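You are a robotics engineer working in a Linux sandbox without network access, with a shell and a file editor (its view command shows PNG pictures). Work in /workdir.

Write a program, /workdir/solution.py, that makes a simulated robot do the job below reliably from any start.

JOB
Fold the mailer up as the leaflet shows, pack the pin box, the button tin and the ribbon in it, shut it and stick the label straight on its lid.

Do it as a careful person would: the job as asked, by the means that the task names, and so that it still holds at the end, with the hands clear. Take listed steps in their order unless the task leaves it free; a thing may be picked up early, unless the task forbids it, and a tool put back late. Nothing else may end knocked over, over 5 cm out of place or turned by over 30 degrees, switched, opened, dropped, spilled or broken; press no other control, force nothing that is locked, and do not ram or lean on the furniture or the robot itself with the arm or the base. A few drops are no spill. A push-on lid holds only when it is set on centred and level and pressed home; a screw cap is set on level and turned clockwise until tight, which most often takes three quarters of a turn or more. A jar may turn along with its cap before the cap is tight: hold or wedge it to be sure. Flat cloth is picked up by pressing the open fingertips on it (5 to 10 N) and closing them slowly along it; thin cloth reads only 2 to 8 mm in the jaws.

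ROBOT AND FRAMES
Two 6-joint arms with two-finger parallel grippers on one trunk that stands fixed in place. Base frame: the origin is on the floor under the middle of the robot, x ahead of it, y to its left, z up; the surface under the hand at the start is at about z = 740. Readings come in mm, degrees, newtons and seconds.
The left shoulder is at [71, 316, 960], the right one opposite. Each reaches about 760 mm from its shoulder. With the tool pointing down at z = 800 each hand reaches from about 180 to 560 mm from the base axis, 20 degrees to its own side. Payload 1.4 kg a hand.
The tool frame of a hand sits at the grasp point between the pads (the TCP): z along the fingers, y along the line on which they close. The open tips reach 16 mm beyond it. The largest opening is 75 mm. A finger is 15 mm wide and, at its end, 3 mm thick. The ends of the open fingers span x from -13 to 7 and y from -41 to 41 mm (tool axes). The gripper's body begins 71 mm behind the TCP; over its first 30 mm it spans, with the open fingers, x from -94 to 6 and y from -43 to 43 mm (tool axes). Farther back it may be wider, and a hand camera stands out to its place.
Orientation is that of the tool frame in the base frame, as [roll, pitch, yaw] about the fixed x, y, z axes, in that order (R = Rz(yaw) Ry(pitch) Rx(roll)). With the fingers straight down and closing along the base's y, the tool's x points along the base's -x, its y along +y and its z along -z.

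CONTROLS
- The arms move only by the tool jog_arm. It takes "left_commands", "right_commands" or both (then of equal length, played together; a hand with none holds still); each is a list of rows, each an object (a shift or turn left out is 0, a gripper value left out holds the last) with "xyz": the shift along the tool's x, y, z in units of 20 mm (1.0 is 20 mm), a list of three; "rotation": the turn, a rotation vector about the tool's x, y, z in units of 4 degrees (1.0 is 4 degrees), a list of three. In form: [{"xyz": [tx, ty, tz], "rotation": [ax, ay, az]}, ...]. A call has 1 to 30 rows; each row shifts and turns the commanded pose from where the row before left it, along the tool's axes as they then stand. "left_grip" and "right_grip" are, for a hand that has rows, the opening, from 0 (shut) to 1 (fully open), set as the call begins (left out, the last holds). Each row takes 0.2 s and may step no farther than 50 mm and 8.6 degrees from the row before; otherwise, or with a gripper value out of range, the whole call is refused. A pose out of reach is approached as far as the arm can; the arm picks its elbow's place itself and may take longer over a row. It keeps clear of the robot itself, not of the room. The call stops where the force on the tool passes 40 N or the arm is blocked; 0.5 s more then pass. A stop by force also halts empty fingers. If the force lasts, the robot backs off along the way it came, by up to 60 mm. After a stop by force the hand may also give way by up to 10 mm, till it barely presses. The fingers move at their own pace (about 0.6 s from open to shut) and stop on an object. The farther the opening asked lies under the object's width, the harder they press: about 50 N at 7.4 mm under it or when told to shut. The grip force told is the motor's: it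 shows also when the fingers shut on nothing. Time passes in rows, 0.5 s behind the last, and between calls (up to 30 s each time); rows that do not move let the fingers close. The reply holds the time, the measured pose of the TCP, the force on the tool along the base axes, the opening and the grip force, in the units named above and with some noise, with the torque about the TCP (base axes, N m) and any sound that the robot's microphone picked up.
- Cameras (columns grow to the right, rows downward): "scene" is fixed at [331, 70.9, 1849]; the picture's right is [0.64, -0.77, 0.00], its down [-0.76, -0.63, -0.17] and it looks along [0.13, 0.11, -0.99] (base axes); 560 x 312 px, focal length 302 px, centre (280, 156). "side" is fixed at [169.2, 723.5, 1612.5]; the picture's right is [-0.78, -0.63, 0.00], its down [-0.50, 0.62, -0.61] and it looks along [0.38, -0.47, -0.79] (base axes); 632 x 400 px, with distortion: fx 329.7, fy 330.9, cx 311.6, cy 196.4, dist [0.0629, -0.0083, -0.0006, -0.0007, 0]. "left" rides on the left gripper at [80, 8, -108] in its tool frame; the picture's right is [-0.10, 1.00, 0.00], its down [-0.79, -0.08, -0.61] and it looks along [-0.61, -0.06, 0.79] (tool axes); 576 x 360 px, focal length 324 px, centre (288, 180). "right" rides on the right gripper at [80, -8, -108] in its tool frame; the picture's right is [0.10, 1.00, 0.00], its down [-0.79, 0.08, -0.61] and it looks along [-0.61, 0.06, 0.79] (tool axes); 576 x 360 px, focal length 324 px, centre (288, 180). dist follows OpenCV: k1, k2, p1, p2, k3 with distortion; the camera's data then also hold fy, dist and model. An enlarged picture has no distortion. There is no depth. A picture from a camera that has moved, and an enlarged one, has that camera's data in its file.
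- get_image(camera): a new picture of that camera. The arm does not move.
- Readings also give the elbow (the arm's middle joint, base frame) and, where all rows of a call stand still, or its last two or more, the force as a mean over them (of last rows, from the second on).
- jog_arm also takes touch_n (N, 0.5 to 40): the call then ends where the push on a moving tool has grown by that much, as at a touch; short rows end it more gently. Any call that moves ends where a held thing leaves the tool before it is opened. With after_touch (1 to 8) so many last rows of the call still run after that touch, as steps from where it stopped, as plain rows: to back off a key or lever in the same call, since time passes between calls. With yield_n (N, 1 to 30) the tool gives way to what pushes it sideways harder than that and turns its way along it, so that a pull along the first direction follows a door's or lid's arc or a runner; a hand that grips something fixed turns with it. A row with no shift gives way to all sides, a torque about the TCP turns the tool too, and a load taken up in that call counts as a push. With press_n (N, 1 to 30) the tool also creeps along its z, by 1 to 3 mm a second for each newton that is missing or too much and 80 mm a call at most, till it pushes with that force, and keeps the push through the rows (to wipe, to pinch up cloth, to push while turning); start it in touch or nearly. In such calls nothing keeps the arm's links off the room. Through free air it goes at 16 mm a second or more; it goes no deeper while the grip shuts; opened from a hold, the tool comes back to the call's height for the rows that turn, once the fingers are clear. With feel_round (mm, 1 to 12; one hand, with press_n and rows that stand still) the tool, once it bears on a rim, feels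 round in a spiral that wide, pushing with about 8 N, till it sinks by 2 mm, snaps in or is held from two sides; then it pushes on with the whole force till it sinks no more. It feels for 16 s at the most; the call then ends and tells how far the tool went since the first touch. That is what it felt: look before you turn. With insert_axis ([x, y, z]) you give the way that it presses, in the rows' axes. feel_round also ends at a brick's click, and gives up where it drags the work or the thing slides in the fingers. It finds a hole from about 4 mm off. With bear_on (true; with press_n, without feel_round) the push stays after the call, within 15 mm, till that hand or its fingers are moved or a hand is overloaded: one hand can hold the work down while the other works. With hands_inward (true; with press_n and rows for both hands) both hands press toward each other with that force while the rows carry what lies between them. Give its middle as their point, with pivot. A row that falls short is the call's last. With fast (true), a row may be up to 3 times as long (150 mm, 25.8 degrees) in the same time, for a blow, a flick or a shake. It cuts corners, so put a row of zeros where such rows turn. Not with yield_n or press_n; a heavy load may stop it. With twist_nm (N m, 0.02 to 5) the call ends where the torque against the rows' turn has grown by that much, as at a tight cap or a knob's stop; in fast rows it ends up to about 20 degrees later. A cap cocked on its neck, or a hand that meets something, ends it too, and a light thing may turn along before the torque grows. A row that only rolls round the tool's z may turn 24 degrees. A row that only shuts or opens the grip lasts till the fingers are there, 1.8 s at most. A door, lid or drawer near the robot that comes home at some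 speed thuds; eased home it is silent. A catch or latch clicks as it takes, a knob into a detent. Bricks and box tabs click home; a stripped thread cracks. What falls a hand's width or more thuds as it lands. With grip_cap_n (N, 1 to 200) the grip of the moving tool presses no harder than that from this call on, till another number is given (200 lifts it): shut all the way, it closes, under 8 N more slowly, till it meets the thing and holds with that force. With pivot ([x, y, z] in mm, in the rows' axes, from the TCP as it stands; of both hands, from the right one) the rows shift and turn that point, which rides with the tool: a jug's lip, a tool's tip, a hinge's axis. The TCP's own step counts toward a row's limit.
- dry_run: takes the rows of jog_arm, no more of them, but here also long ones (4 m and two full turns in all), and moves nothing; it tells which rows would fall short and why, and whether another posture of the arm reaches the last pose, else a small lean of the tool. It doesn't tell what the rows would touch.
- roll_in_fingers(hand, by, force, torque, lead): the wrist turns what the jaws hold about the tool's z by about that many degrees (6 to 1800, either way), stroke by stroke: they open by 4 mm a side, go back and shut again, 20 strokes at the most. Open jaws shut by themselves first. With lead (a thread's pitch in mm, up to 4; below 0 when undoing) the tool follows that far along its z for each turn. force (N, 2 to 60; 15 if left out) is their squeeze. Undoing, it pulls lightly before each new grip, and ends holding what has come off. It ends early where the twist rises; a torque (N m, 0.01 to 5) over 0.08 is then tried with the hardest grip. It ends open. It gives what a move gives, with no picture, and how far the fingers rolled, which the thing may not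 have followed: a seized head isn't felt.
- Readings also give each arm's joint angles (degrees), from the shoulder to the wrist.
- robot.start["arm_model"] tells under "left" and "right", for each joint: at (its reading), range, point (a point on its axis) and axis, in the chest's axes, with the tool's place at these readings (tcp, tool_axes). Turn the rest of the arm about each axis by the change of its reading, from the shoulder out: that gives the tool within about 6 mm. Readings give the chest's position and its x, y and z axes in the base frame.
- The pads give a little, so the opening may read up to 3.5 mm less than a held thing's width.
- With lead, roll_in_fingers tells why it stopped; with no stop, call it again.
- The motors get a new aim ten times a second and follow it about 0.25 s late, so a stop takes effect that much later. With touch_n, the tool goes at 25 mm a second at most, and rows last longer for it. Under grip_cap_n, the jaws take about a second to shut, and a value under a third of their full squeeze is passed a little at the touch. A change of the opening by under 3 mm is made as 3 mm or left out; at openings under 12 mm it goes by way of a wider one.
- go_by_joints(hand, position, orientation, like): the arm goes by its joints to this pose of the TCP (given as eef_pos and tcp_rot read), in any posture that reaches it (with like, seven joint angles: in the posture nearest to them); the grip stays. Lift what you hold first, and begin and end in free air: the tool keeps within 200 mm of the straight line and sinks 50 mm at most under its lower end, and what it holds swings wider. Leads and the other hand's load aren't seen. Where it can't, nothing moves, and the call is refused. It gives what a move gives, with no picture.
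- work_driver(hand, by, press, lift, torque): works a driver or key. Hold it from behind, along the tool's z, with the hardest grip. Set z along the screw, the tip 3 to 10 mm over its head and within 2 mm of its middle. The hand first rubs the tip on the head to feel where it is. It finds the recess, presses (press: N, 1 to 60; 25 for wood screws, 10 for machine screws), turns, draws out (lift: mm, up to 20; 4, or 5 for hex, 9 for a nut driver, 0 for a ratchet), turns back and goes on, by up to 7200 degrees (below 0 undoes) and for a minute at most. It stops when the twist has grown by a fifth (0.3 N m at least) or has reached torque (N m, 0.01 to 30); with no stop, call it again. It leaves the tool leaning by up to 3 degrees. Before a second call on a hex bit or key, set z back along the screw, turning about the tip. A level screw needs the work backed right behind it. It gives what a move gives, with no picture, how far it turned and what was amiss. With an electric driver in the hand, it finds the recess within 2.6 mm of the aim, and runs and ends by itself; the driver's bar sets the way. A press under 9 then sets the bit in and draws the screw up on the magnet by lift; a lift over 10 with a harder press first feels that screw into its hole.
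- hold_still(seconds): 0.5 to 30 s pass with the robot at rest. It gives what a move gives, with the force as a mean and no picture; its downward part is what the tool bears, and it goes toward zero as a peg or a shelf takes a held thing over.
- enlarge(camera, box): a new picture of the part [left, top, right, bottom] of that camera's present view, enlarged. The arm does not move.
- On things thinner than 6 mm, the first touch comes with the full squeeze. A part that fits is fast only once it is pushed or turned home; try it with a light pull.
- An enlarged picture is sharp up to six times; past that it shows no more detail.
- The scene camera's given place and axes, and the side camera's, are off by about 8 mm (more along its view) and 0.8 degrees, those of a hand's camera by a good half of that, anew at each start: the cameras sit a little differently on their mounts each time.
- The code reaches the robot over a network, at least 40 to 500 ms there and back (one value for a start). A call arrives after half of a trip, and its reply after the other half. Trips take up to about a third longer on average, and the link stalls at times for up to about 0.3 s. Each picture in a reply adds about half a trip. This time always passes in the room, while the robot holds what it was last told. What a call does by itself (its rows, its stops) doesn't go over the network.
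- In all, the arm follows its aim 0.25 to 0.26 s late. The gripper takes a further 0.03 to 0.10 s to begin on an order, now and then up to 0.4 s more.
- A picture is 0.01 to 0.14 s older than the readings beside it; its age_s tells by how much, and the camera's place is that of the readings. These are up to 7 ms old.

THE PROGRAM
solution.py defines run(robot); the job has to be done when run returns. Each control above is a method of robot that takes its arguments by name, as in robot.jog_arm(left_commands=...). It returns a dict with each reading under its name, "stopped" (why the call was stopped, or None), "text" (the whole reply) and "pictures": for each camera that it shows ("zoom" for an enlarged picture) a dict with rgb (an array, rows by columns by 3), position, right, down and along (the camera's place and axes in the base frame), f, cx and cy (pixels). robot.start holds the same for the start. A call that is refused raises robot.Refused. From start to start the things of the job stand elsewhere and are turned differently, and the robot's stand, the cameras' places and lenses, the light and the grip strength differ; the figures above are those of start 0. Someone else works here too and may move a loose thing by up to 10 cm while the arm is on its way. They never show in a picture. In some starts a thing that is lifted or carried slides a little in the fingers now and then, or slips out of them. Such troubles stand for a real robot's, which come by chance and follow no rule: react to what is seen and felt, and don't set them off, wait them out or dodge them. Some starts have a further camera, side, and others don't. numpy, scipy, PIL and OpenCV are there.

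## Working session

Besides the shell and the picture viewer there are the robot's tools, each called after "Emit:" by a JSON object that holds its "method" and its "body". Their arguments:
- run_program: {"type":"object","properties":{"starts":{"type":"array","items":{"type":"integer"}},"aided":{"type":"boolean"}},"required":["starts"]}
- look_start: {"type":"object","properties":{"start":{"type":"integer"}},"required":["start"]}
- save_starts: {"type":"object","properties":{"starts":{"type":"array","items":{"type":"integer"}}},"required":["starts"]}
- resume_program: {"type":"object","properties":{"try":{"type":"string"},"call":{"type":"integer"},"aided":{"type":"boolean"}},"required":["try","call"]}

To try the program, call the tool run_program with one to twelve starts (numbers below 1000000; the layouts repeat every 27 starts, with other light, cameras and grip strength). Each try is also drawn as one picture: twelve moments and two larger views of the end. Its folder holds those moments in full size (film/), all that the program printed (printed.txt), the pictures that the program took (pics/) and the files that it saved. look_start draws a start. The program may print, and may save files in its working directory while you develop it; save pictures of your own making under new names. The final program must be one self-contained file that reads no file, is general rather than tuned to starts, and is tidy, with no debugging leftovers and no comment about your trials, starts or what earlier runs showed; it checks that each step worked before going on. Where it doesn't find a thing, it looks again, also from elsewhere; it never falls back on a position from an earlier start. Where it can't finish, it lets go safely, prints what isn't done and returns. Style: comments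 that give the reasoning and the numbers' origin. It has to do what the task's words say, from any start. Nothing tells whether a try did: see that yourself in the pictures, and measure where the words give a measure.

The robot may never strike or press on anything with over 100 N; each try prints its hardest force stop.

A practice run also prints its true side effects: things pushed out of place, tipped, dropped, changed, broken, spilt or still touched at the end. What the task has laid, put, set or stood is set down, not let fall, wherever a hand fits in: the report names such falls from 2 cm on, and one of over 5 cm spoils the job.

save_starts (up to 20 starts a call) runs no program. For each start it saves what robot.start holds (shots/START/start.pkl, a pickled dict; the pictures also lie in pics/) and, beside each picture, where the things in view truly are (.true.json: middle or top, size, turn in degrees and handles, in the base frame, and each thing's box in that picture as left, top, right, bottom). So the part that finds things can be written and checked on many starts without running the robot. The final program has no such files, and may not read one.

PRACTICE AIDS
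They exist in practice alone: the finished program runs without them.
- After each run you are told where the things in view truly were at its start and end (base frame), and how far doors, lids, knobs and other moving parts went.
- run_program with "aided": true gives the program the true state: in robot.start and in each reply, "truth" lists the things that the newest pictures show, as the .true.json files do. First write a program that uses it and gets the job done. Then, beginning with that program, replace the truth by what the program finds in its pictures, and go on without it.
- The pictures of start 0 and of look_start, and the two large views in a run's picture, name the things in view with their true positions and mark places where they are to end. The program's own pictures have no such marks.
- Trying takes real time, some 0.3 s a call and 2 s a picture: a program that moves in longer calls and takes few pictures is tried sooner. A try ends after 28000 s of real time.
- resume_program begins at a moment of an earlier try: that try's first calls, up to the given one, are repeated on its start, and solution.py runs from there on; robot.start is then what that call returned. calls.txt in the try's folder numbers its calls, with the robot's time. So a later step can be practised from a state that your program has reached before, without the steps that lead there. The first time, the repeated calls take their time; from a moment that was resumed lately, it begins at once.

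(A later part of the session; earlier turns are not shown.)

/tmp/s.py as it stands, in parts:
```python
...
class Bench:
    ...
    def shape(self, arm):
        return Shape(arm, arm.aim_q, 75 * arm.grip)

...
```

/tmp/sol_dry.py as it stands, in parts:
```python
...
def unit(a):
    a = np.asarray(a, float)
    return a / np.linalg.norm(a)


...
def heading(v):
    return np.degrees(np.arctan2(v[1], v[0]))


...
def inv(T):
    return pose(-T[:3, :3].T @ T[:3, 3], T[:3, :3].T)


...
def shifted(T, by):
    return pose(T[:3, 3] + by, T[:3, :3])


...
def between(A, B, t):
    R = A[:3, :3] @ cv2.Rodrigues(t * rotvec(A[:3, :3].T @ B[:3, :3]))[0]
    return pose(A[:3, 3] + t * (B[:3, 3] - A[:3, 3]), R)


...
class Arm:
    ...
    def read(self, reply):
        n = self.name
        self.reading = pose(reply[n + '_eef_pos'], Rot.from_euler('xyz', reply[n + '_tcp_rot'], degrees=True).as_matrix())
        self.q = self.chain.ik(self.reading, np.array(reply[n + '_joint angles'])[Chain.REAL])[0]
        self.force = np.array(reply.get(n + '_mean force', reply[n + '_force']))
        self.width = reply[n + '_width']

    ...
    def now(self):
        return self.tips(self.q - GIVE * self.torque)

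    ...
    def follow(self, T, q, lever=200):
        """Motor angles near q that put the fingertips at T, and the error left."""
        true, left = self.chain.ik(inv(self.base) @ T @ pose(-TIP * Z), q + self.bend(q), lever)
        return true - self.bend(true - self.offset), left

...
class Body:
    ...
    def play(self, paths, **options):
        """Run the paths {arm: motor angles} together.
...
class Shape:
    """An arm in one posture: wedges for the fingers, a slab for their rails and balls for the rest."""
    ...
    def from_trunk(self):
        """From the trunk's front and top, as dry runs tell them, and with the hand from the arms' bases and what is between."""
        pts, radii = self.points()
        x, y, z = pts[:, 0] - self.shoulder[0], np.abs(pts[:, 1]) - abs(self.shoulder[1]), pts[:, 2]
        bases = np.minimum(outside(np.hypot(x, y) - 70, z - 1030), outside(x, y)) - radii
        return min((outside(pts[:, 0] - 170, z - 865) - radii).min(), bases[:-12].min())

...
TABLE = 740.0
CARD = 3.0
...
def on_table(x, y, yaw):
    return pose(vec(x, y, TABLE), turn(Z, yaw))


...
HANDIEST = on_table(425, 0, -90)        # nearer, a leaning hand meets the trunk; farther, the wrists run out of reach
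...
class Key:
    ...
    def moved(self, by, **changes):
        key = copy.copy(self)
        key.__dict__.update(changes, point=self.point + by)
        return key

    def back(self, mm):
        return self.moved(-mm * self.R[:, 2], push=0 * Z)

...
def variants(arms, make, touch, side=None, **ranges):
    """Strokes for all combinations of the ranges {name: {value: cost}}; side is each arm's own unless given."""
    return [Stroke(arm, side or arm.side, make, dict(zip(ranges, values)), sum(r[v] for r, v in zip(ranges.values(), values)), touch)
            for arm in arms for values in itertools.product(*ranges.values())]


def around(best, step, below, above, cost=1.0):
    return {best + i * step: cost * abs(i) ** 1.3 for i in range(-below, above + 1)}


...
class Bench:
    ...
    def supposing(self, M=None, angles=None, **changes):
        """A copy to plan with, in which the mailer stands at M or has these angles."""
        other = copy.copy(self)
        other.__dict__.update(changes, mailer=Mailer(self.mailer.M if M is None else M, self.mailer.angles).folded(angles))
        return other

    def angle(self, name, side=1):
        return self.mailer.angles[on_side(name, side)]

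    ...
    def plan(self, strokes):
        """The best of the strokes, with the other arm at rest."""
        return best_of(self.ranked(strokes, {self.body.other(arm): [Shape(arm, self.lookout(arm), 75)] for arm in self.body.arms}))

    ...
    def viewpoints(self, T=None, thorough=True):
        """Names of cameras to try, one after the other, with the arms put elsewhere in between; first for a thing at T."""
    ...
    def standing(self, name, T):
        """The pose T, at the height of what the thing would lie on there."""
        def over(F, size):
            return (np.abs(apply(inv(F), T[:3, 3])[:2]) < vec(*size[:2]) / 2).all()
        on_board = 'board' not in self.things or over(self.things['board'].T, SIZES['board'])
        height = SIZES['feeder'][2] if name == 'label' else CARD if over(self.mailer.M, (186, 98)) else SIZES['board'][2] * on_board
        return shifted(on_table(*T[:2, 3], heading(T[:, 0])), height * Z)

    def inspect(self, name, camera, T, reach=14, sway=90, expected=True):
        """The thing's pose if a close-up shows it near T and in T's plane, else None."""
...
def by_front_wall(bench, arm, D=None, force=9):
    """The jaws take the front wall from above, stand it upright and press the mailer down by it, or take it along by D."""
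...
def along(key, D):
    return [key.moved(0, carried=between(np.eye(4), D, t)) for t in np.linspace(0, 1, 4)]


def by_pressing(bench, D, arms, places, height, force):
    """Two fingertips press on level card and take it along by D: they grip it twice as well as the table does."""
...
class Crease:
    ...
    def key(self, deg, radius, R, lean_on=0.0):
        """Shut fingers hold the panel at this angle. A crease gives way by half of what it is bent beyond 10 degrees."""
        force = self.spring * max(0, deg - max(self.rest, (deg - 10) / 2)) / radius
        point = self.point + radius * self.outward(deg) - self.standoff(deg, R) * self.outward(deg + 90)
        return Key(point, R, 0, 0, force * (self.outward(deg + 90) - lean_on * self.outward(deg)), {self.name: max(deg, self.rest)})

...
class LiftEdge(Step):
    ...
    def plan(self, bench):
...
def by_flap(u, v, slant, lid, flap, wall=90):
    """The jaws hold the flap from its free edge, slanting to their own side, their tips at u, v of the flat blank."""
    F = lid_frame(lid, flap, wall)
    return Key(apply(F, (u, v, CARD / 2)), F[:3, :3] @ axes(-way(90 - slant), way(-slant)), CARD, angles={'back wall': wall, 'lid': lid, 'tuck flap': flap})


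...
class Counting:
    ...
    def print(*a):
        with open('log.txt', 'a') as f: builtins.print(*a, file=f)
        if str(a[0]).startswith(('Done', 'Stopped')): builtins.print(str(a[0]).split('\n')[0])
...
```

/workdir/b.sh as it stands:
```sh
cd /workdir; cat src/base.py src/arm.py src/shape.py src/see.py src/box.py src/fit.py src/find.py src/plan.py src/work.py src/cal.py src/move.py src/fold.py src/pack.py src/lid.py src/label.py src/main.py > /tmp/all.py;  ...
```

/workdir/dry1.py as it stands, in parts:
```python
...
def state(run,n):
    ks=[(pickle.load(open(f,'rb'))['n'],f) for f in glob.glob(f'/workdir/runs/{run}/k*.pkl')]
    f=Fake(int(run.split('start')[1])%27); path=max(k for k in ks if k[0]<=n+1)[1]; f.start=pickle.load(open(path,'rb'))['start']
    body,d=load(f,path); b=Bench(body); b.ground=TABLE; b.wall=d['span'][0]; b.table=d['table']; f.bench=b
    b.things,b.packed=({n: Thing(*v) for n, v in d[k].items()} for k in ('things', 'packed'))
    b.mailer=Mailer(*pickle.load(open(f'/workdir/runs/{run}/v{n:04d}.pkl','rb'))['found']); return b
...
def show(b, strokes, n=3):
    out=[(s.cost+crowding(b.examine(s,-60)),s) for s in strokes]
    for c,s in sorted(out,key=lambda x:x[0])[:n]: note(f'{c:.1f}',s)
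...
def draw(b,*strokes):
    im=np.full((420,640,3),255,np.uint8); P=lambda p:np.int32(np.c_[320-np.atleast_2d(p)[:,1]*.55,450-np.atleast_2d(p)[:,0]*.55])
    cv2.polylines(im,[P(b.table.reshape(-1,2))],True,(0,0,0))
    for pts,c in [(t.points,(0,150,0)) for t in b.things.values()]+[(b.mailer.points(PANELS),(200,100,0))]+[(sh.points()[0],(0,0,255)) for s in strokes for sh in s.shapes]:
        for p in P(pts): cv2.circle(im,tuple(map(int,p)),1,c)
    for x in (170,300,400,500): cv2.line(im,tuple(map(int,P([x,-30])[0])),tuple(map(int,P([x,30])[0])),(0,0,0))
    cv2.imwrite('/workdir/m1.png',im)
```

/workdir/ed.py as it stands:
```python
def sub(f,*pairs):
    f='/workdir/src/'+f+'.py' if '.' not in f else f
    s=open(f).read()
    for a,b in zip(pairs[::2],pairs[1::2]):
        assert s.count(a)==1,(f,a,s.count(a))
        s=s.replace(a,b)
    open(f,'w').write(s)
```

```bash
cd /workdir && grep -H "label" runs/093_*/log.txt | grep -v "==" | sed 's/runs.093_start//; s/.log.txt//' | cut -c1-150 | head -90
```

```text
305:  (67) label scene 0.88 at [ 416. -320.  815.] by [-0.5  0.   0. ] err [ 0.4 -0.8] -0.7
305:  (1052) label scene 0.88 at [ 416. -320.  815.] by [0. 0. 0.] err [ 0.4 -0.8] -0.7
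305:  (1057) label right 0.89 at [ 416. -321.  815.] by [0.5 0.7 0.7] err [ 0.8 -1.5] 0.1
305:  (1074) label scene 0.82 at [420. 158. 868.] by [-0.8 -2.5 -1.7] err [1.2 0.5] -1.7
305:  (1102) label scene 0.88 at [417. 153. 802.] by [0.7 0.7 0. ] err [0.7 0.1] -1.0
305:  (1122) label scene 0.88 at [417. 153. 802.] by [0.5 0.7 0. ] err [0.7 0.1] -1.0
305:Done: the mailer is folded, packed, shut and labelled.
308:  (67) label scene 0.84 at [606. -42. 815.] by [ 0.   0.  -0.9] err [ 0.2 -0.3] -0.9
308:  (1076) label scene 0.84 at [607. -42. 815.] by [0.  0.5 0.7] err [ 0.6 -0. ] -0.2
308:  (1084) label right 0.89 at [605. -44. 815.] by [ 0.7 -3.   0. ] err [-1.4 -2.4] -0.2
308:  (1096) label scene 0.73 at [450.  91. 861.] by [0.7 5.5 1. ] err [-0.2 -0.1] 0.1
308:  (1120) label scene 0.87 at [437.  92. 802.] by [ 0.  -1.3  0. ] err [ 0.7 -0.1] -0.2
308:  (1140) label scene 0.87 at [437.  92. 802.] by [ 0.  -1.3  0. ] err [0.6 0. ] -0.2
308:Done: the mailer is folded, packed, shut and labelled.
309:  (67) label scene 0.57 at [ 403. -479.  815.] by [  4.5  -3.2 -10. ] err [24.4 22.3] -83.3
309:  (68) label scene 0.31 at [ 476. -665.  815.] by [-5.8 -6.2 17.2] err [  97.6 -164. ] 85.4
309:  (69) label scene 0.38 at [ 441. -552.  815.] by [ -5.7 -10.7  38. ] err [ 62.4 -50.5] 66.5
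309:  (74) label scene 0.58 at [ 379. -501.  815.] by [ 1.7  2.  -1.7] err [ 0.2 -0.4] -0.5
309:  (75) label scene 0.51 at [ 504. -206.  815.] by [ 3.7  2.5 -3.6] err [125.5 295.2] -52.8
309:  (76) label scene 0.53 at [293. 263. 815.] by [ -3.8  10.  -11.7] err [-85.8 764.4] -49.5
309:  (78) label left 0.70 at [ 663. -347.  815.] by [0.5 0.5 3.3] err [283.8 154. ] -51.3
309:Not done: raise the right side, roll the right inner wall over, roll the left inner wall over, pack the pin box, pack the button tin, pack the rib
311:  (67) label scene 0.88 at [ 625. -241.  815.] by [0.5 0.  0. ] err [-0.2  0.3] -0.3
311:  (1005) label scene 0.88 at [ 625. -241.  815.] by [0. 0. 0.] err [-0.2  0.3] -0.3
311:  (1013) label right 0.89 at [ 626. -242.  815.] by [1.2 0.5 0. ] err [ 0.8 -0.5] -0.3
311:  (1024) label scene 0.76 at [429.  27. 864.] by [-0.1  5.   1. ] err [ 1.7 -0.8] -0.0
311:  (1047) label scene 0.89 at [416.  26. 802.] by [-0.7 -1.8  0. ] err [ 1.2 -0.7] 0.0
311:  (1067) label scene 0.89 at [416.  26. 802.] by [-0.7 -1.8  0. ] err [ 1.2 -0.7] 0.0
311:Done: the mailer is folded, packed, shut and labelled.
313:  (68) label scene 0.89 at [ 432. -216.  815.] by [0. 0. 0.] err [-0.  -0.8] 0.2
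313:  (1500) label scene 0.89 at [ 432. -216.  815.] by [0. 0. 0.] err [-0.  -0.8] 0.2
313:  (1508) label right 0.89 at [ 435. -214.  815.] by [-1.3  3.7  0.7] err [3.7 0.4] 0.9
313:  (1525) label scene 0.74 at [439. 139. 867.] by [-1.3  0.7 -1. ] err [ 1.1 -0.8] -0.7
313:  (1558) label scene 0.89 at [427. 135. 802.] by [ 1.3 -1.8  0. ] err [ 0.7 -0.2] -0.5
313:  (1579) label scene 0.89 at [427. 135. 802.] by [ 1.2 -2.   0. ] err [ 0.6 -0.3] -0.5
313:Done: the mailer is folded, packed, shut and labelled.
314:  (67) label scene 0.89 at [ 576. -341.  815.] by [0.  0.5 0.7] err [ 0.2 -0.1] 0.3
314:  (1227) label scene 0.88 at [ 576. -341.  815.] by [0. 0. 0.] err [ 0.2 -0.1] 0.3
314:  (1234) label right 0.88 at [ 580. -342.  815.] by [-1.3  3.8  0. ] err [ 4.1 -0.8] 0.3
314:  (1251) label scene 0.80 at [473.  76. 868.] by [ 0.5 -3.2 -0.7] err [ 1.2 -0.2] -0.2
314:  (1278) label scene 0.89 at [467.  75. 802.] by [ 1.2 -0.7 -0.7] err [ 0.2 -0.6] -0.3
314:  (1298) label scene 0.89 at [467.  75. 802.] by [ 1.2 -0.7 -0.7] err [ 0.3 -0.6] -0.3
314:Done: the mailer is folded, packed, shut and labelled.
318:  (68) label scene 0.89 at [ 474. -339.  815.] by [ 0.  -1.8  1. ] err [-0.8 -0.5] -0.6
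318:  (1065) label scene 0.89 at [ 474. -339.  815.] by [0. 0. 0.] err [-0.8 -0.5] -0.6
318:  (1073) label right 0.88 at [ 476. -337.  815.] by [-2.5  1.3  0.7] err [1.7 0.7] 0.1
318:  (1086) label scene 0.77 at [407.  10. 868.] by [-0.5 -1.3  0.7] err [ 0.2 -0.9] 0.3
318:  (1111) label scene 0.89 at [399.   9. 802.] by [ 3.   0.5 -1. ] err [ 0.8 -0.3] -0.7
318:  (1131) label scene 0.89 at [399.   9. 802.] by [ 3.   0.5 -1. ] err [ 0.7 -0.3] -0.7
318:Done: the mailer is folded, packed, shut and labelled.
319:  (67) label scene 0.87 at [ 466. -354.  815.] by [0. 0. 0.] err [0.9 0.3] -0.8
319:Not done: pack the ribbon, fold the right lid wing, fold the left lid wing, fold the tuck flap, shut the lid, lay the label on the lid, stick the 
320:  (67) label scene 0.89 at [ 540. -236.  815.] by [-0.5  0.   0. ] err [ 0.4 -0.1] 0.1
320:  (1146) label scene 0.89 at [ 540. -236.  815.] by [0. 0. 0.] err [ 0.4 -0.1] 0.1
320:  (1154) label right 0.86 at [ 541. -237.  815.] by [0.5 1.3 0. ] err [ 1.5 -1. ] 0.1
320:  (1167) label scene 0.74 at [430. -15. 866.] by [2.  0.8 0. ] err [ 1.  -1.3] -0.0
320:  (1190) label scene 0.87 at [422. -12. 802.] by [ 0.  -0.7  0. ] err [ 1.3 -0.4] 0.0
320:  (1210) label scene 0.87 at [422. -12. 802.] by [ 0.  -0.7  0. ] err [ 1.2 -0.4] 0.0
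320:Done: the mailer is folded, packed, shut and labelled.
323:  (67) label scene 0.76 at [ 389. -405.  815.] by [0.  0.  2.4] err [0.4 0.6] -1.5
323:  (1205) label scene 0.87 at [ 388. -406.  815.] by [ 1.2 -0.5  1. ] err [-0.4 -0.4] -0.5
323:  (1244) label right 0.88 at [ 391. -408.  815.] by [1.8 3.  0. ] err [ 2.1 -2.9] -0.5
323:  (1261) label scene 0.78 at [342. 200. 868.] by [-2.5 -3.2  0. ] err [ 0.6 -0.2] -0.3
323:  (1289) label scene 0.89 at [339. 192. 802.] by [ 3.  -1.2  0. ] err [1.  0.3] -0.3
323:  (1309) label scene 0.89 at [339. 192. 802.] by [ 3.  -1.2  0. ] err [0.9 0.3] -0.3
323:Done: the mailer is folded, packed, shut and labelled.
344:  (68) label scene 0.87 at [ 410. -149.  815.] by [0. 0. 0.] err [ 1.2 -0.3] -0.9
344:Not done: fold in the right front ear, fold in the right back ear, fold in the left front ear, fold in the left back ear, raise the left side, rai
348:  (67) label scene 0.87 at [ 438. -183.  815.] by [-1.  -0.5 -0.3] err [ 0.7 -0.4] 0.1
348:Not done: raise the right side, roll the right inner wall over, roll the left inner wall over, pack the pin box, pack the button tin, pack the rib
```

```bash
cd /workdir && cat src/arm.py | sed -n 1,223p
```

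```text
# ---------------------------------------------------------------------------------------------- the arms

TIP = 16.0                                      # the fingertips lie this far beyond the TCP
FLEX = vec(0, 0.05, 0.05, 0.75, 0.55, 0)        # degrees that each joint sags, unseen by its motor, per N m of weight
GIVE = vec(0.06, 0.06, 0.06, 0.42, 0.42, 0.42)  # the same per N m of push, from pressing a fingertip on the table
STICK = vec(0.28, 0.65, 0.45, 0.38, 0.40, 0.45)  # degrees by which friction lets each joint trail its aim
STIFF = vec(80, 80, 80, 10, 10, 10)             # N m per radian between a joint and its aim


class Arm:
    """One arm. Poses are those of the point between the fingertips, where it truly is (see calibrate)."""

    def __init__(self, name, start):
        self.name = name
        self.side = 1 if name == 'right' else -1
        self.chain = Chain(start['arm_model'][name], np.array(start['chest position']))
        self.offset = np.zeros(6)               # error of each motor's zero, degrees
        self.base = np.eye(4)                   # error of the place where it is bolted on
        self.read(start)
        self.mount = inv(self.reading) @ Picture(start['pictures'][name]).T
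        self.grip = 1.0
        self.load = 0                           # how far beyond the fingertips the middle of a carried thing lies
        self.contact = np.zeros(3)              # where the hand pushes, from between the fingertips in tool axes
        self.resync()

    def read(self, reply):
        n = self.name
        self.reading = pose(reply[n + '_eef_pos'], Rot.from_euler('xyz', reply[n + '_tcp_rot'], degrees=True).as_matrix())
        self.q = self.chain.ik(self.reading, np.array(reply[n + '_joint angles'])[Chain.REAL])[0]
        self.force = np.array(reply.get(n + '_mean force', reply[n + '_force']))
        self.width = reply[n + '_width']

    def resync(self):
        """The robot takes its present pose as its aim at the start and after a stop."""
        self.sent, self.aim_q, self.lead = self.reading.copy(), self.q.copy(), np.zeros(6)
        self.wanted = self.q.copy()
        self.push = np.zeros(3)                 # force that the fingertips are to put on what they touch, N

    def corrected(self, errors):
        """Offset, mount and base with these errors, six for each."""
        shoulder = pose(self.chain.point[0])
        return errors[:6], self.mount @ nudge(errors[6:12]), shoulder @ nudge(errors[12:]) @ inv(shoulder)

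    def bend(self, q):
        return self.offset + FLEX * self.chain.weight(q)

    def tool(self, q):
        return self.base @ self.chain.fk(q + self.bend(q))

    def tips(self, q):
        return self.tool(q) @ pose(TIP * Z)

    @property
    def torque(self):
        """What the joints put on the things touched, from how far they trail their aims (N m)."""
        return STIFF * np.radians(self.wanted - self.q)

    @property
    def felt(self):
        """The force that the fingertip puts on what it touches. The joints with the least friction count most."""
        T, ax, pt = self.chain.joints(self.q)
        doubt = STIFF * np.radians(STICK)
        return np.linalg.lstsq(cross(ax, apply(T, TIP * Z + self.contact) - pt) / 1000 / doubt[:, None], self.torque / doubt, rcond=None)[0]

    @property
    def now(self):
        return self.tips(self.q - GIVE * self.torque)

    @property
    def aim(self):
        return self.tips(self.aim_q)

    def follow(self, T, q, lever=200):
        """Motor angles near q that put the fingertips at T, and the error left."""
        true, left = self.chain.ik(inv(self.base) @ T @ pose(-TIP * Z), q + self.bend(q), lever)
        return true - self.bend(true - self.offset), left

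    def solve(self, T):
        """As follow, but from any posture; joints at their very ends count as error."""
        best = None
        for seed in [self.aim_q] + [vec(self.aim_q[0], 30, 85, 35, 90, roll) for roll in (0, 85, -85)]:
            q, left = self.follow(T, seed)
            left += max(0, 1.5 - self.room(q))
            if best is None or left < best[1]:
                best = q, left
            if left < 0.5:
                break
        return best

    def watching(self, target, place):
        """Motor angles that bring the camera near place and show it the target clear of the fingers, 15 degrees off its axis."""
        def misses(q):
            camera = self.tool(q) @ self.mount
            return np.r_[camera[:3, 3] - place, 2000 * (unit(apply(inv(camera), target)) - vec(0, -sin(15), cos(15))), 0.05 * q]
        return least_squares(misses, vec(-30, 0, 95, 70, 55, -70), bounds=(self.chain.lo + 6, self.chain.hi - 6), max_nfev=25).x

    def room(self, q):
        return np.min(np.r_[q - self.chain.lo, self.chain.hi - q])

    def slack(self, q):
        """About how many mm the hand can go on before a joint ends or the elbow is straight, which it is at 15 degrees."""
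        return min(2 * self.room(q) - 3, 0.021 * (q[2] - 15) ** 2 - 4)

    def row(self, q, fast=False):
        """The jog row toward q. Each joint is aimed ahead by its friction, in the way that it last moved."""
        if len(q) > 6:
            q, self.push = q[:6], q[6:]
        self.lead = np.clip(self.lead + 6 * (q - self.aim_q), -STICK, STICK)
        self.aim_q = q
        return self.send(fast)

    def strained(self, q, push, contact):
        """The angles to aim the soft joints at, so that they stand at q and push with that force."""
        T, ax, pt = self.chain.joints(q)
        return q + cross(ax, apply(T, TIP * Z + contact) - pt) @ push / 1000 * (np.degrees(1 / STIFF) + GIVE)

    def force_for(self, shift):
        """By how much the push has to grow to shift a free fingertip that far."""
        T, ax, pt = self.chain.joints(self.q)
        J = cross(ax, apply(T, TIP * Z + self.contact) - pt)
        return np.linalg.solve(J.T / STIFF @ J / 1000, shift)

    def send(self, fast=False):
        self.wanted = self.strained(self.aim_q, self.push, self.contact)
        T = self.chain.fk(np.clip(self.wanted + self.lead, self.chain.lo + 0.3, self.chain.hi - 0.3))
        d, a = gap(self.sent, T)
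        T = between(self.sent, T, min(1, (3 if fast else 1) / max(d / 49.5, a / 8.5, 0.1)))
        D, self.sent = inv(self.sent) @ T, T
        return {'xyz': (D[:3, 3] / 20).tolist(), 'rotation': (np.degrees(rotvec(D[:3, :3])) / 4).tolist()}


class Body:
    """Both arms and the cameras."""

    def __init__(self, robot):
        self.robot = robot
        self.left, self.right = Arm('left', robot.start), Arm('right', robot.start)
        self.arms = (self.left, self.right)
        self.overhead = Picture(robot.start['pictures']['scene']).T
        self.heard = ''

    def other(self, arm):
        return self.left if arm is self.right else self.right

    def take(self, reply):
        for arm in self.arms:
            arm.read(reply)
        self.heard += ''.join(line for line in reply['text'].splitlines() if line.startswith('heard'))
        return reply

    def play(self, paths, **options):
        """Run the paths {arm: motor angles} together.

        Card that springs out of the jaws stops a call, and so may the jolt when it gives under a push; then go on."""
        n, first, jolts = max(map(len, paths.values())), 0, 0
        while first < n:
            args, last = dict(options), min(n, first + 30)
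            for arm, path in paths.items():
                args[arm.name + '_commands'] = [arm.row(path[min(i, len(path) - 1)], options.get('fast')) for i in range(first, last)]
                args[arm.name + '_grip'] = arm.grip
            reply = self.take(self.robot.jog_arm(**args))
            stop = re.search(r'row (\d+) \((\w+) hand\): the (held thing|force)', reply['text'])
            jolts += bool(stop) and stop[3] == 'force'
            if stop and (stop[3] != 'force' or jolts < 3 and np.linalg.norm(getattr(self, stop[2]).push) > 10):
                self.anchor(*self.arms)
                paths = {arm: paths.get(arm, [arm.aim_q]) for arm in self.arms}
                last, n = first + int(stop[1]) - 1, n + 2
            elif reply['stopped'] or 'out of reach' in reply['text']:
                self.anchor(*self.arms)
                for arm in self.arms:
                    arm.resync()
                raise Trouble('an arm was stopped on its way')
            first = last

    def anchor(self, *arms):
        """After a stop the robot aims at wherever it was just then. Rows are relative, so give it a known aim."""
        for arm in arms:
            arm.sent = arm.reading
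            self.take(self.robot.go_by_joints(hand=arm.name, position=arm.sent[:3, 3].tolist(), like=np.insert(arm.q, 2, 0).tolist(),
                                              orientation=Rot.from_matrix(arm.sent[:3, :3]).as_euler('xyz', degrees=True).tolist()))

    def wait(self, seconds=0.5):
        self.take(self.robot.hold_still(seconds=seconds))

    def settle(self, *arms, within=0.8):
        """In free air: work off what friction has left between the fingertips and their aim."""
        for _ in range(5):
            off = [arm for arm in arms if gap(arm.now, arm.aim)[0] > within]
            if not off:
                return
            for arm in off:
                miss = arm.aim_q - arm.q
                back = (miss * arm.lead < 0) & (np.abs(miss) > 0.07)
                arm.lead = np.clip(np.where(back, 0.8 * STICK * np.sign(miss), arm.lead + miss), -2.5, 2.5)
            self.take(self.robot.jog_arm(**{arm.name + '_commands': [arm.send(), {}] for arm in off}))

    def eye(self, camera):
        arm = getattr(self, camera, None)
        return arm.tool(arm.q) @ arm.mount if arm else self.overhead

    def look(self, camera, box=None):
        """A new picture, with the calibrated place of its camera."""
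        arm = getattr(self, camera, None)
        if box is None:
            pic = Picture(self.robot.get_image(camera=camera)['pictures'][camera])
        else:
            pic = Picture(self.robot.enlarge(camera=camera, box=[int(round(b)) for b in box])['pictures']['zoom'])
        if arm:
            pic.q = arm.q.copy()
        pic.T = self.eye(camera)
        pic.doubts = vec(2, 2, 2, 0.5, 0.5, 0.5) if arm else np.full(6, 1e-3)     # mm and degrees that the camera may be off
        return pic

    def close_up(self, camera, pts, margin=30):
        """An enlarged picture of these points and that many mm around them."""
        pic = Picture(self.robot.start['pictures'][camera])
        pic.T = self.eye(camera)
        px, pad = pic.pixels(pts), margin * pic.f / np.linalg.norm(pts.mean(0) - pic.T[:3, 3])
        half = pic.size * np.clip(((np.ptp(px, axis=0) / 2 + pad) / pic.size).max(), 1 / 12, 1 / 2)
        middle = np.clip((px.min(0) + px.max(0)) / 2, half, pic.size - half)
        return self.look(camera, np.r_[middle - half, middle + half])
```

```bash
cd /workdir && ./lf 093_start348 "raise the right side" "Not done" | grep -v "head pan" | cut -c1-220 | tail -30; echo; ./lf 093_start344 "fold up the front" "Not done" | grep -v "head pan"| cut -c1-220 | tail -40
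```

```text
== raise the right side #0 call 882
 (884) button tin scene 0.67 at [263 359 748] by [0 0 0] err [1 1] -0.0
 (885) pin box scene 0.81 at [340 353 748] by [0 0 0] err [0 -0] 0.4
 (886) ribbon scene 0.84 at [418 346 748] by [0 0 0] err [0 -0] 0.0
 (887) board scene 0.33 at [345 357 740] by [0 -9 0] err [5 4] 0.4
 here inf free 8 best 12 after 7
 * move [417 121] -112 x1 left -1 {u: 55, tilt: 26} 
 <908> 0.34 at [413 122] -112 | F=70 B=81 rfe=82 lfe=87 rbe=86 lbe=85 LO=49 RI=17 LI=23
 * 15 right 1 {toward: -15, tilt: 43, v: -12} trunk:-0 things:4 card:1 touched:0
 * 15 left -1 {u: 55, tilt: 26} 
 (925) stopped in row 5 (right hand): the force on the tool passed its limit at 40 N (the readings are from after the stop)
 TROUBLE an arm was stopped on its way @do>go>play self.body.play({stroke.arm: rows}, **options)
 (929) right hand out of reach, approached as far as the arm can: row 6 (row 6: the arm would meet the robot's body; short by 6 mm and 0 degrees)
 (935) right hand out of reach, approached as far as the arm can: row 5 (row 5: the arm would meet the robot's body; short by 16 mm and 0 degrees)
Stopped: an arm was stopped on its way.

 (445) pin box scene 0.82 at [453 448 748] by [0 0 0] err [0 0] 0.5
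 (446) ribbon scene 0.84 at [389 485 748] by [0 0 0] err [-0 0 ] -0.0
 (447) board scene 0.27 at [455 440 740] by [4 0 0 ] err [1 -7] 0.1
== fold in the left front ear #1 call 447
 (448) button tin scene 0.66 at [518 404 748] by [0 0 0] err [0 -0] -0.0
 (449) pin box scene 0.82 at [453 448 748] by [0 0 0] err [0 0] 0.5
 (450) ribbon scene 0.84 at [389 485 748] by [0 0 0] err [-0 0 ] -0.0
 (451) board scene 0.28 at [454 440 740] by [5 -0 0 ] err [0 -7] 0.1
 here inf free 4 best 4 after 0
 TROUBLE no hand has room to move the mailer @make_room>move_toward move_toward(bench, goal)
 <455> 0.54 at [301 238] -122 | F=81 B=88 lfe=-1(3) rbe=-18 lbe=-9 RI=15 LI=22 lw=8
 (456) button tin scene 0.66 at [518 404 748] by [0 0 0] err [0 -0] -0.0
 (458) pin box scene 0.82 at [453 448 748] by [0 0 0] err [0 0] 0.5
 (459) ribbon scene 0.84 at [389 485 748] by [0 0 0] err [-0 0 ] -0.0
 (460) board scene 0.29 at [454 440 740] by [5 -0 0 ] err [0 -7] 0.1
== fold in the left front ear #2 call 460
 (461) button tin scene 0.66 at [518 404 748] by [0 0 0] err [0 -0] -0.0
 (462) pin box scene 0.82 at [453 448 748] by [0 0 0] err [0 0] 0.5
 (463) ribbon scene 0.84 at [389 485 748] by [0 0 0] err [-0 0 ] -0.0
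 (464) board scene 0.28 at [454 440 740] by [5 -0 0 ] err [0 -7] 0.1
 here inf free 4 best 4 after 0
 TROUBLE no hand has room to move the mailer @make_room>move_toward move_toward(bench, goal)
 <468> 0.54 at [301 238] -122 | F=81 B=88 lfe=-1(3) rbe=-18 lbe=-8 RI=15 LI=23 lw=8
 (469) button tin scene 0.66 at [518 404 748] by [0 0 0] err [0 -0] -0.0
 (471) pin box scene 0.82 at [453 448 748] by [0 0 0] err [0 0] 0.5
 (472) ribbon scene 0.84 at [389 485 748] by [0 0 0] err [-0 0 ] -0.0
 (473) board scene 0.27 at [455 440 740] by [4 0 0 ] err [1 -7] 0.1
== fold in the left front ear #3 call 473
 (474) button tin scene 0.66 at [518 404 748] by [0 0 0] err [0 -0] -0.0
 (475) pin box scene 0.82 at [453 448 748] by [0 0 0] err [0 0] 0.5
 (476) ribbon scene 0.84 at [389 485 748] by [0 0 0] err [-0 0 ] -0.0
 (477) board scene 0.28 at [454 440 740] by [5 -0 0 ] err [0 -7] 0.1
 here inf free 4 best 4 after 0
 TROUBLE no hand has room to move the mailer @make_room>move_toward move_toward(bench, goal)
 <481> 0.55 at [301 238] -122 | F=81 B=88 lfe=-1(3) rbe=-18 lbe=-8 RI=14 LI=23 lw=8
 (482) button tin scene 0.66 at [518 404 748] by [0 0 0] err [0 -0] -0.0
 (484) pin box scene 0.82 at [453 448 748] by [0 0 0] err [0 0] 0.5
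 (485) ribbon scene 0.84 at [389 485 748] by [0 0 0] err [-0 0 ] -0.0
 (486) board scene 0.28 at [454 440 740] by [5 -0 0 ] err [0 -7] 0.1
Stopped: could not fold in the left front ear (no hand has room to move the mailer).
```

```bash
cd /workdir && cat > /tmp/e1.py <<'EOF'
from ed import sub
sub('work', '''                    T = self.inspect(name, camera, self.standing(name, place), expected=place is likely)
                    if T is not None:
                        return T
''', '''                    T = self.inspect(name, camera, self.standing(name, place), expected=place is likely)
                    if T is not None and place is not likely:
                        T = self.confirm(name, T)
                    if T is not None:
                        return T
''', '''    def find(self, name, likely=None, thorough=True):''', '''    def confirm(self, name, T):
        """A second look, with nothing in the way: what shows between the parts of an arm can pass for a thing."""
        seen = T
        for camera in self.viewpoints(T, thorough=False):
            seen = self.inspect(name, camera, T)
            if seen is not None:
                break
        return seen

    def find(self, name, likely=None, thorough=True):''',
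'''            T, rows = arm.now, [arm.q]
            if T[2, 3] < TABLE + 215:
                for mm in (0, 0, 0, 15, 30, 45, 60):
                    rows.append(arm.follow(shifted(T, mm * unit(Z / 3 - T[:3, 2])), rows[-1], lever=60)[0])
                arm.push = np.zeros(3)
                self.body.play({arm: rows[:3]})
                arm.grip = min(1, (arm.width + 14 * (arm.width > 1)) / 75)
                self.body.play({arm: rows})
''', '''            if arm.now[2, 3] < TABLE + 215:
                for rise in (0.3, 1, 3, 30):        # back along the fingers, or more steeply where the trunk is in that way
                    rows = [arm.q]
                    for mm in (0, 0, 0, 15, 30, 45, 60):
                        rows.append(arm.follow(shifted(arm.now, mm * unit(rise * Z - arm.now[:3, 2])), rows[-1], lever=60)[0])
                    if Shape(arm, rows[-1], arm.width).from_trunk() > 12:
                        break
                arm.push = np.zeros(3)
                with contextlib.suppress(Trouble):
                    self.body.play({arm: rows[:3]})
                    arm.grip = min(1, (arm.width + 14 * (arm.width > 1)) / 75)
                    self.body.play({arm: rows})
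''')
sub('plan', "'trunk': shape.from_trunk() - 3,", "'trunk': 2 * (shape.from_trunk() - 8),")
EOF
PYTHONPATH=. python3 /tmp/e1.py && sh b.sh && cat > /tmp/a.py <<'EOF'
import sys; sys.argv=sys.argv[:1]; exec(open('/workdir/dry1.py').read())
b=state('093_start344',398)
print(b.mailer.M[:2,3], heading(b.mailer.M[:,0]))
goal=HANDIEST
for share in (0.3,0.1):
    D=inv(b.mailer.M)@between(b.mailer.M,goal,share)
    for arm in b.body.arms:
        show(b, by_front_wall(b,arm,D,1),2)
draw(b)
EOF
python3 /tmp/a.py; ./lf 093_start344 "fold up the front" "fold in the right front ear #0" | grep -v "head pan"| grep -v " scene 0" | cut -c1-220 | tail -20
```

```text
[301.4 237.8] -121.84755577181028
  * 96.6 left -1 {u: 25, tilt: 10} reach:-36 trunk:7
  * 132.7 left -1 {u: 35, tilt: 10} reach:-51
  * 82.5 right 1 {u: 55, tilt: 18} reach:3 trunk:-32
  * 84.3 right 1 {u: 35, tilt: 18} reach:-32 trunk:-25
  * 96.6 left -1 {u: 25, tilt: 10} reach:-36 trunk:7
  * 132.7 left -1 {u: 35, tilt: 10} reach:-51
  * 82.5 right 1 {u: 55, tilt: 18} reach:3 trunk:-32
  * 84.3 right 1 {u: 35, tilt: 18} reach:-32 trunk:-25
 [295] tipped tip [84 -70 5] w 38 f [-1 -0 -18]: B=66 lfe=30 lbe=-4 LI=23 | M 3 1 0 
 <301> 0.39 at [386 130] -111 | B=66 lfe=27(30) lbe=-5 RI=17 LI=22
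== fold up the front wall #1 call 301
 * 13 left -1 (48, -1, ([[6, 143,84], [27, -35, 0]]), -1) reach:4 table:5 things:7 card:3
 [316] held tip [102 -21 33] w 2 f [-0 -2 -11]: F=141 B=66 lfe=-31 lbe=-4 LI=23 | M 6 12 3 
 <323> 0.34 at [398 119] -106 | F=83 B=66 lbe=-5 RI=16 LI=23
== fold up the back wall #0 call 324
 here inf free 0 best 4 after 8
 * move [350 209] -84 x1 left -1 {u: 55, tilt: 34} 
 <350> 0.37 at [359 205] -82 | F=82 B=67 lbe=-5 RI=17 LI=22
 * 4 left -1 (56, -1, ([[66, 151,89], [19, -50, -22]]), -1) things:8
 [364] held tip [95 27 33] w 2 f [1 -2 -12]: F=82 B=147 lfe=3 lbe=-42 LI=23 | M 7 -15 -7 
 <371> 0.39 at [333 210] -100 | F=82 B=87 rbe=-12 lbe=-10(-7) RI=17 LI=22
 <374> 0.39 at [333 210] -100 | F=81 B=86 rbe=-13 lbe=-9 RI=16 LI=22
== fold up the back wall #1 call 374
 * 0 left -1 (56, -1, ([[86, 160,94], [-9, -51, -23]]), 0) aimtrunk:9
 [388] held tip [89 18 27] w 2 f [1 -1 -13 ]: F=81 B=149 lfe=3 lbe=-40 LO=2 LI=23 | M 8 -30 -11 tilt 1 
 <395> 0.44 at [301 238] -122 | F=81 B=88 lfe=2 rbe=-18 lbe=-12(-7) RI=16 LI=22 lw=0(9)
 <398> 0.46 at [301 238] -122 | F=81 B=88 lfe=2 rbe=-18 lbe=-10(-7) RI=15 LI=22 lw=1(9)
== fold in the right front ear #0 call 399
```

View /workdir/m1.png

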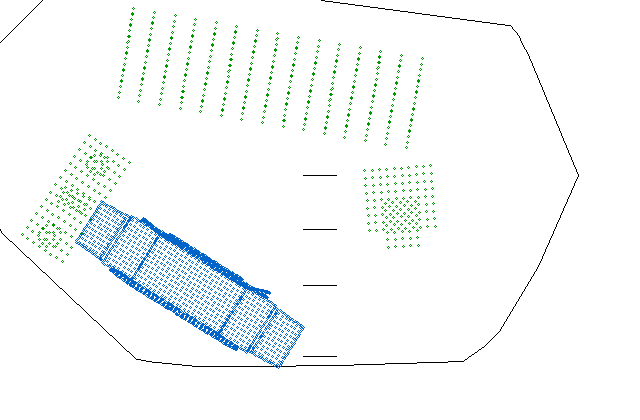

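```bash
cd /workdir && cat > /tmp/a.py <<'EOF'
import sys; sys.argv=sys.argv[:1]; exec(open('/workdir/dry1.py').read())
b=state('093_start344',398)
def by_lid2(bench, arm, lid, force, D=None):
    def make(u, slant):
        shut = by_flap(u, 195, slant, rest, 0, wall)
        opened = shut.moved(0, width=40)
        keys= [opened.back(85), opened, shut, by_flap(u, 195, slant, lid, 0).moved(0, push=-force * Z)]
        return keys if D is None else keys + along(keys[3], D) + [key.moved(0, carried=D) for key in keys[1::-1]]
    rest, wall = bench.angle('lid'), bench.angle('back wall')
    return variants([arm], make, ['lid', 'tuck flap'], u=around(55, 10, 2, 1), slant=around(25, 10, 2, 4, 0.3))
goal=HANDIEST
for share in (1,0.3):
    D=inv(b.mailer.M)@between(b.mailer.M,goal,share)
    for arm in b.body.arms:
        show(b, by_lid2(b,arm,0,1,D),1)
        show(b, by_pressing(b,D,[arm],{124:0,-124:0},CARD,10),1)
# how often is there no way
import time
rng=np.random.default_rng(0); res=[]
for i in range(60):
    x=rng.uniform((270,-330,-150),(540,360,-30)); M=on_table(*x); s=b.supposing(M,things={})
    D=inv(M)@between(M,goal,0.3)
    r=[s.plan([st for a in s.body.arms for st in f(a)])[0] for f in (lambda a:by_front_wall(s,a,D,1),lambda a:by_lid2(s,a,0,1,D))]
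    if max(r)>15: print(x.round(),np.round(r,1))
EOF
python3 /tmp/a.py
```

```text
  * 124.8 left -1 {u: 65, slant: 15} reach:-50 card:9
  * 2.1 left 1 {u: -124, toward: 0, tilt: 0} card:5
  * 0.3 right 1 {u: 55, slant: 35} 
  * 45.6 right 1 {u: 124, toward: 20, tilt: 0} reach:9 trunk:2 things:-16 card:-9 aimtrunk:0
  * 3.8 left -1 {u: 55, slant: 5} reach:2
  * 2.1 left 1 {u: -124, toward: 0, tilt: 0} card:5
  * 0.0 right 1 {u: 55, slant: 25} 
  * 9.6 right 1 {u: 124, toward: 0, tilt: 0} reach:9 trunk:-2 card:3 aimtrunk:2
[ 522.  233. -150.] [inf 0.7]
[ 501. -307.  -62.] [inf 4.1]
[ 335.  275. -143.] [inf 0.3]
[ 520.  338. -148.] [inf 4.7]
[ 487.  307. -118.] [inf 4.1]
[ 278.  166. -148.] [inf  0.]
[ 288.  251. -142.] [inf  0.]
[ 380.  298. -145.] [inf 0.7]
```

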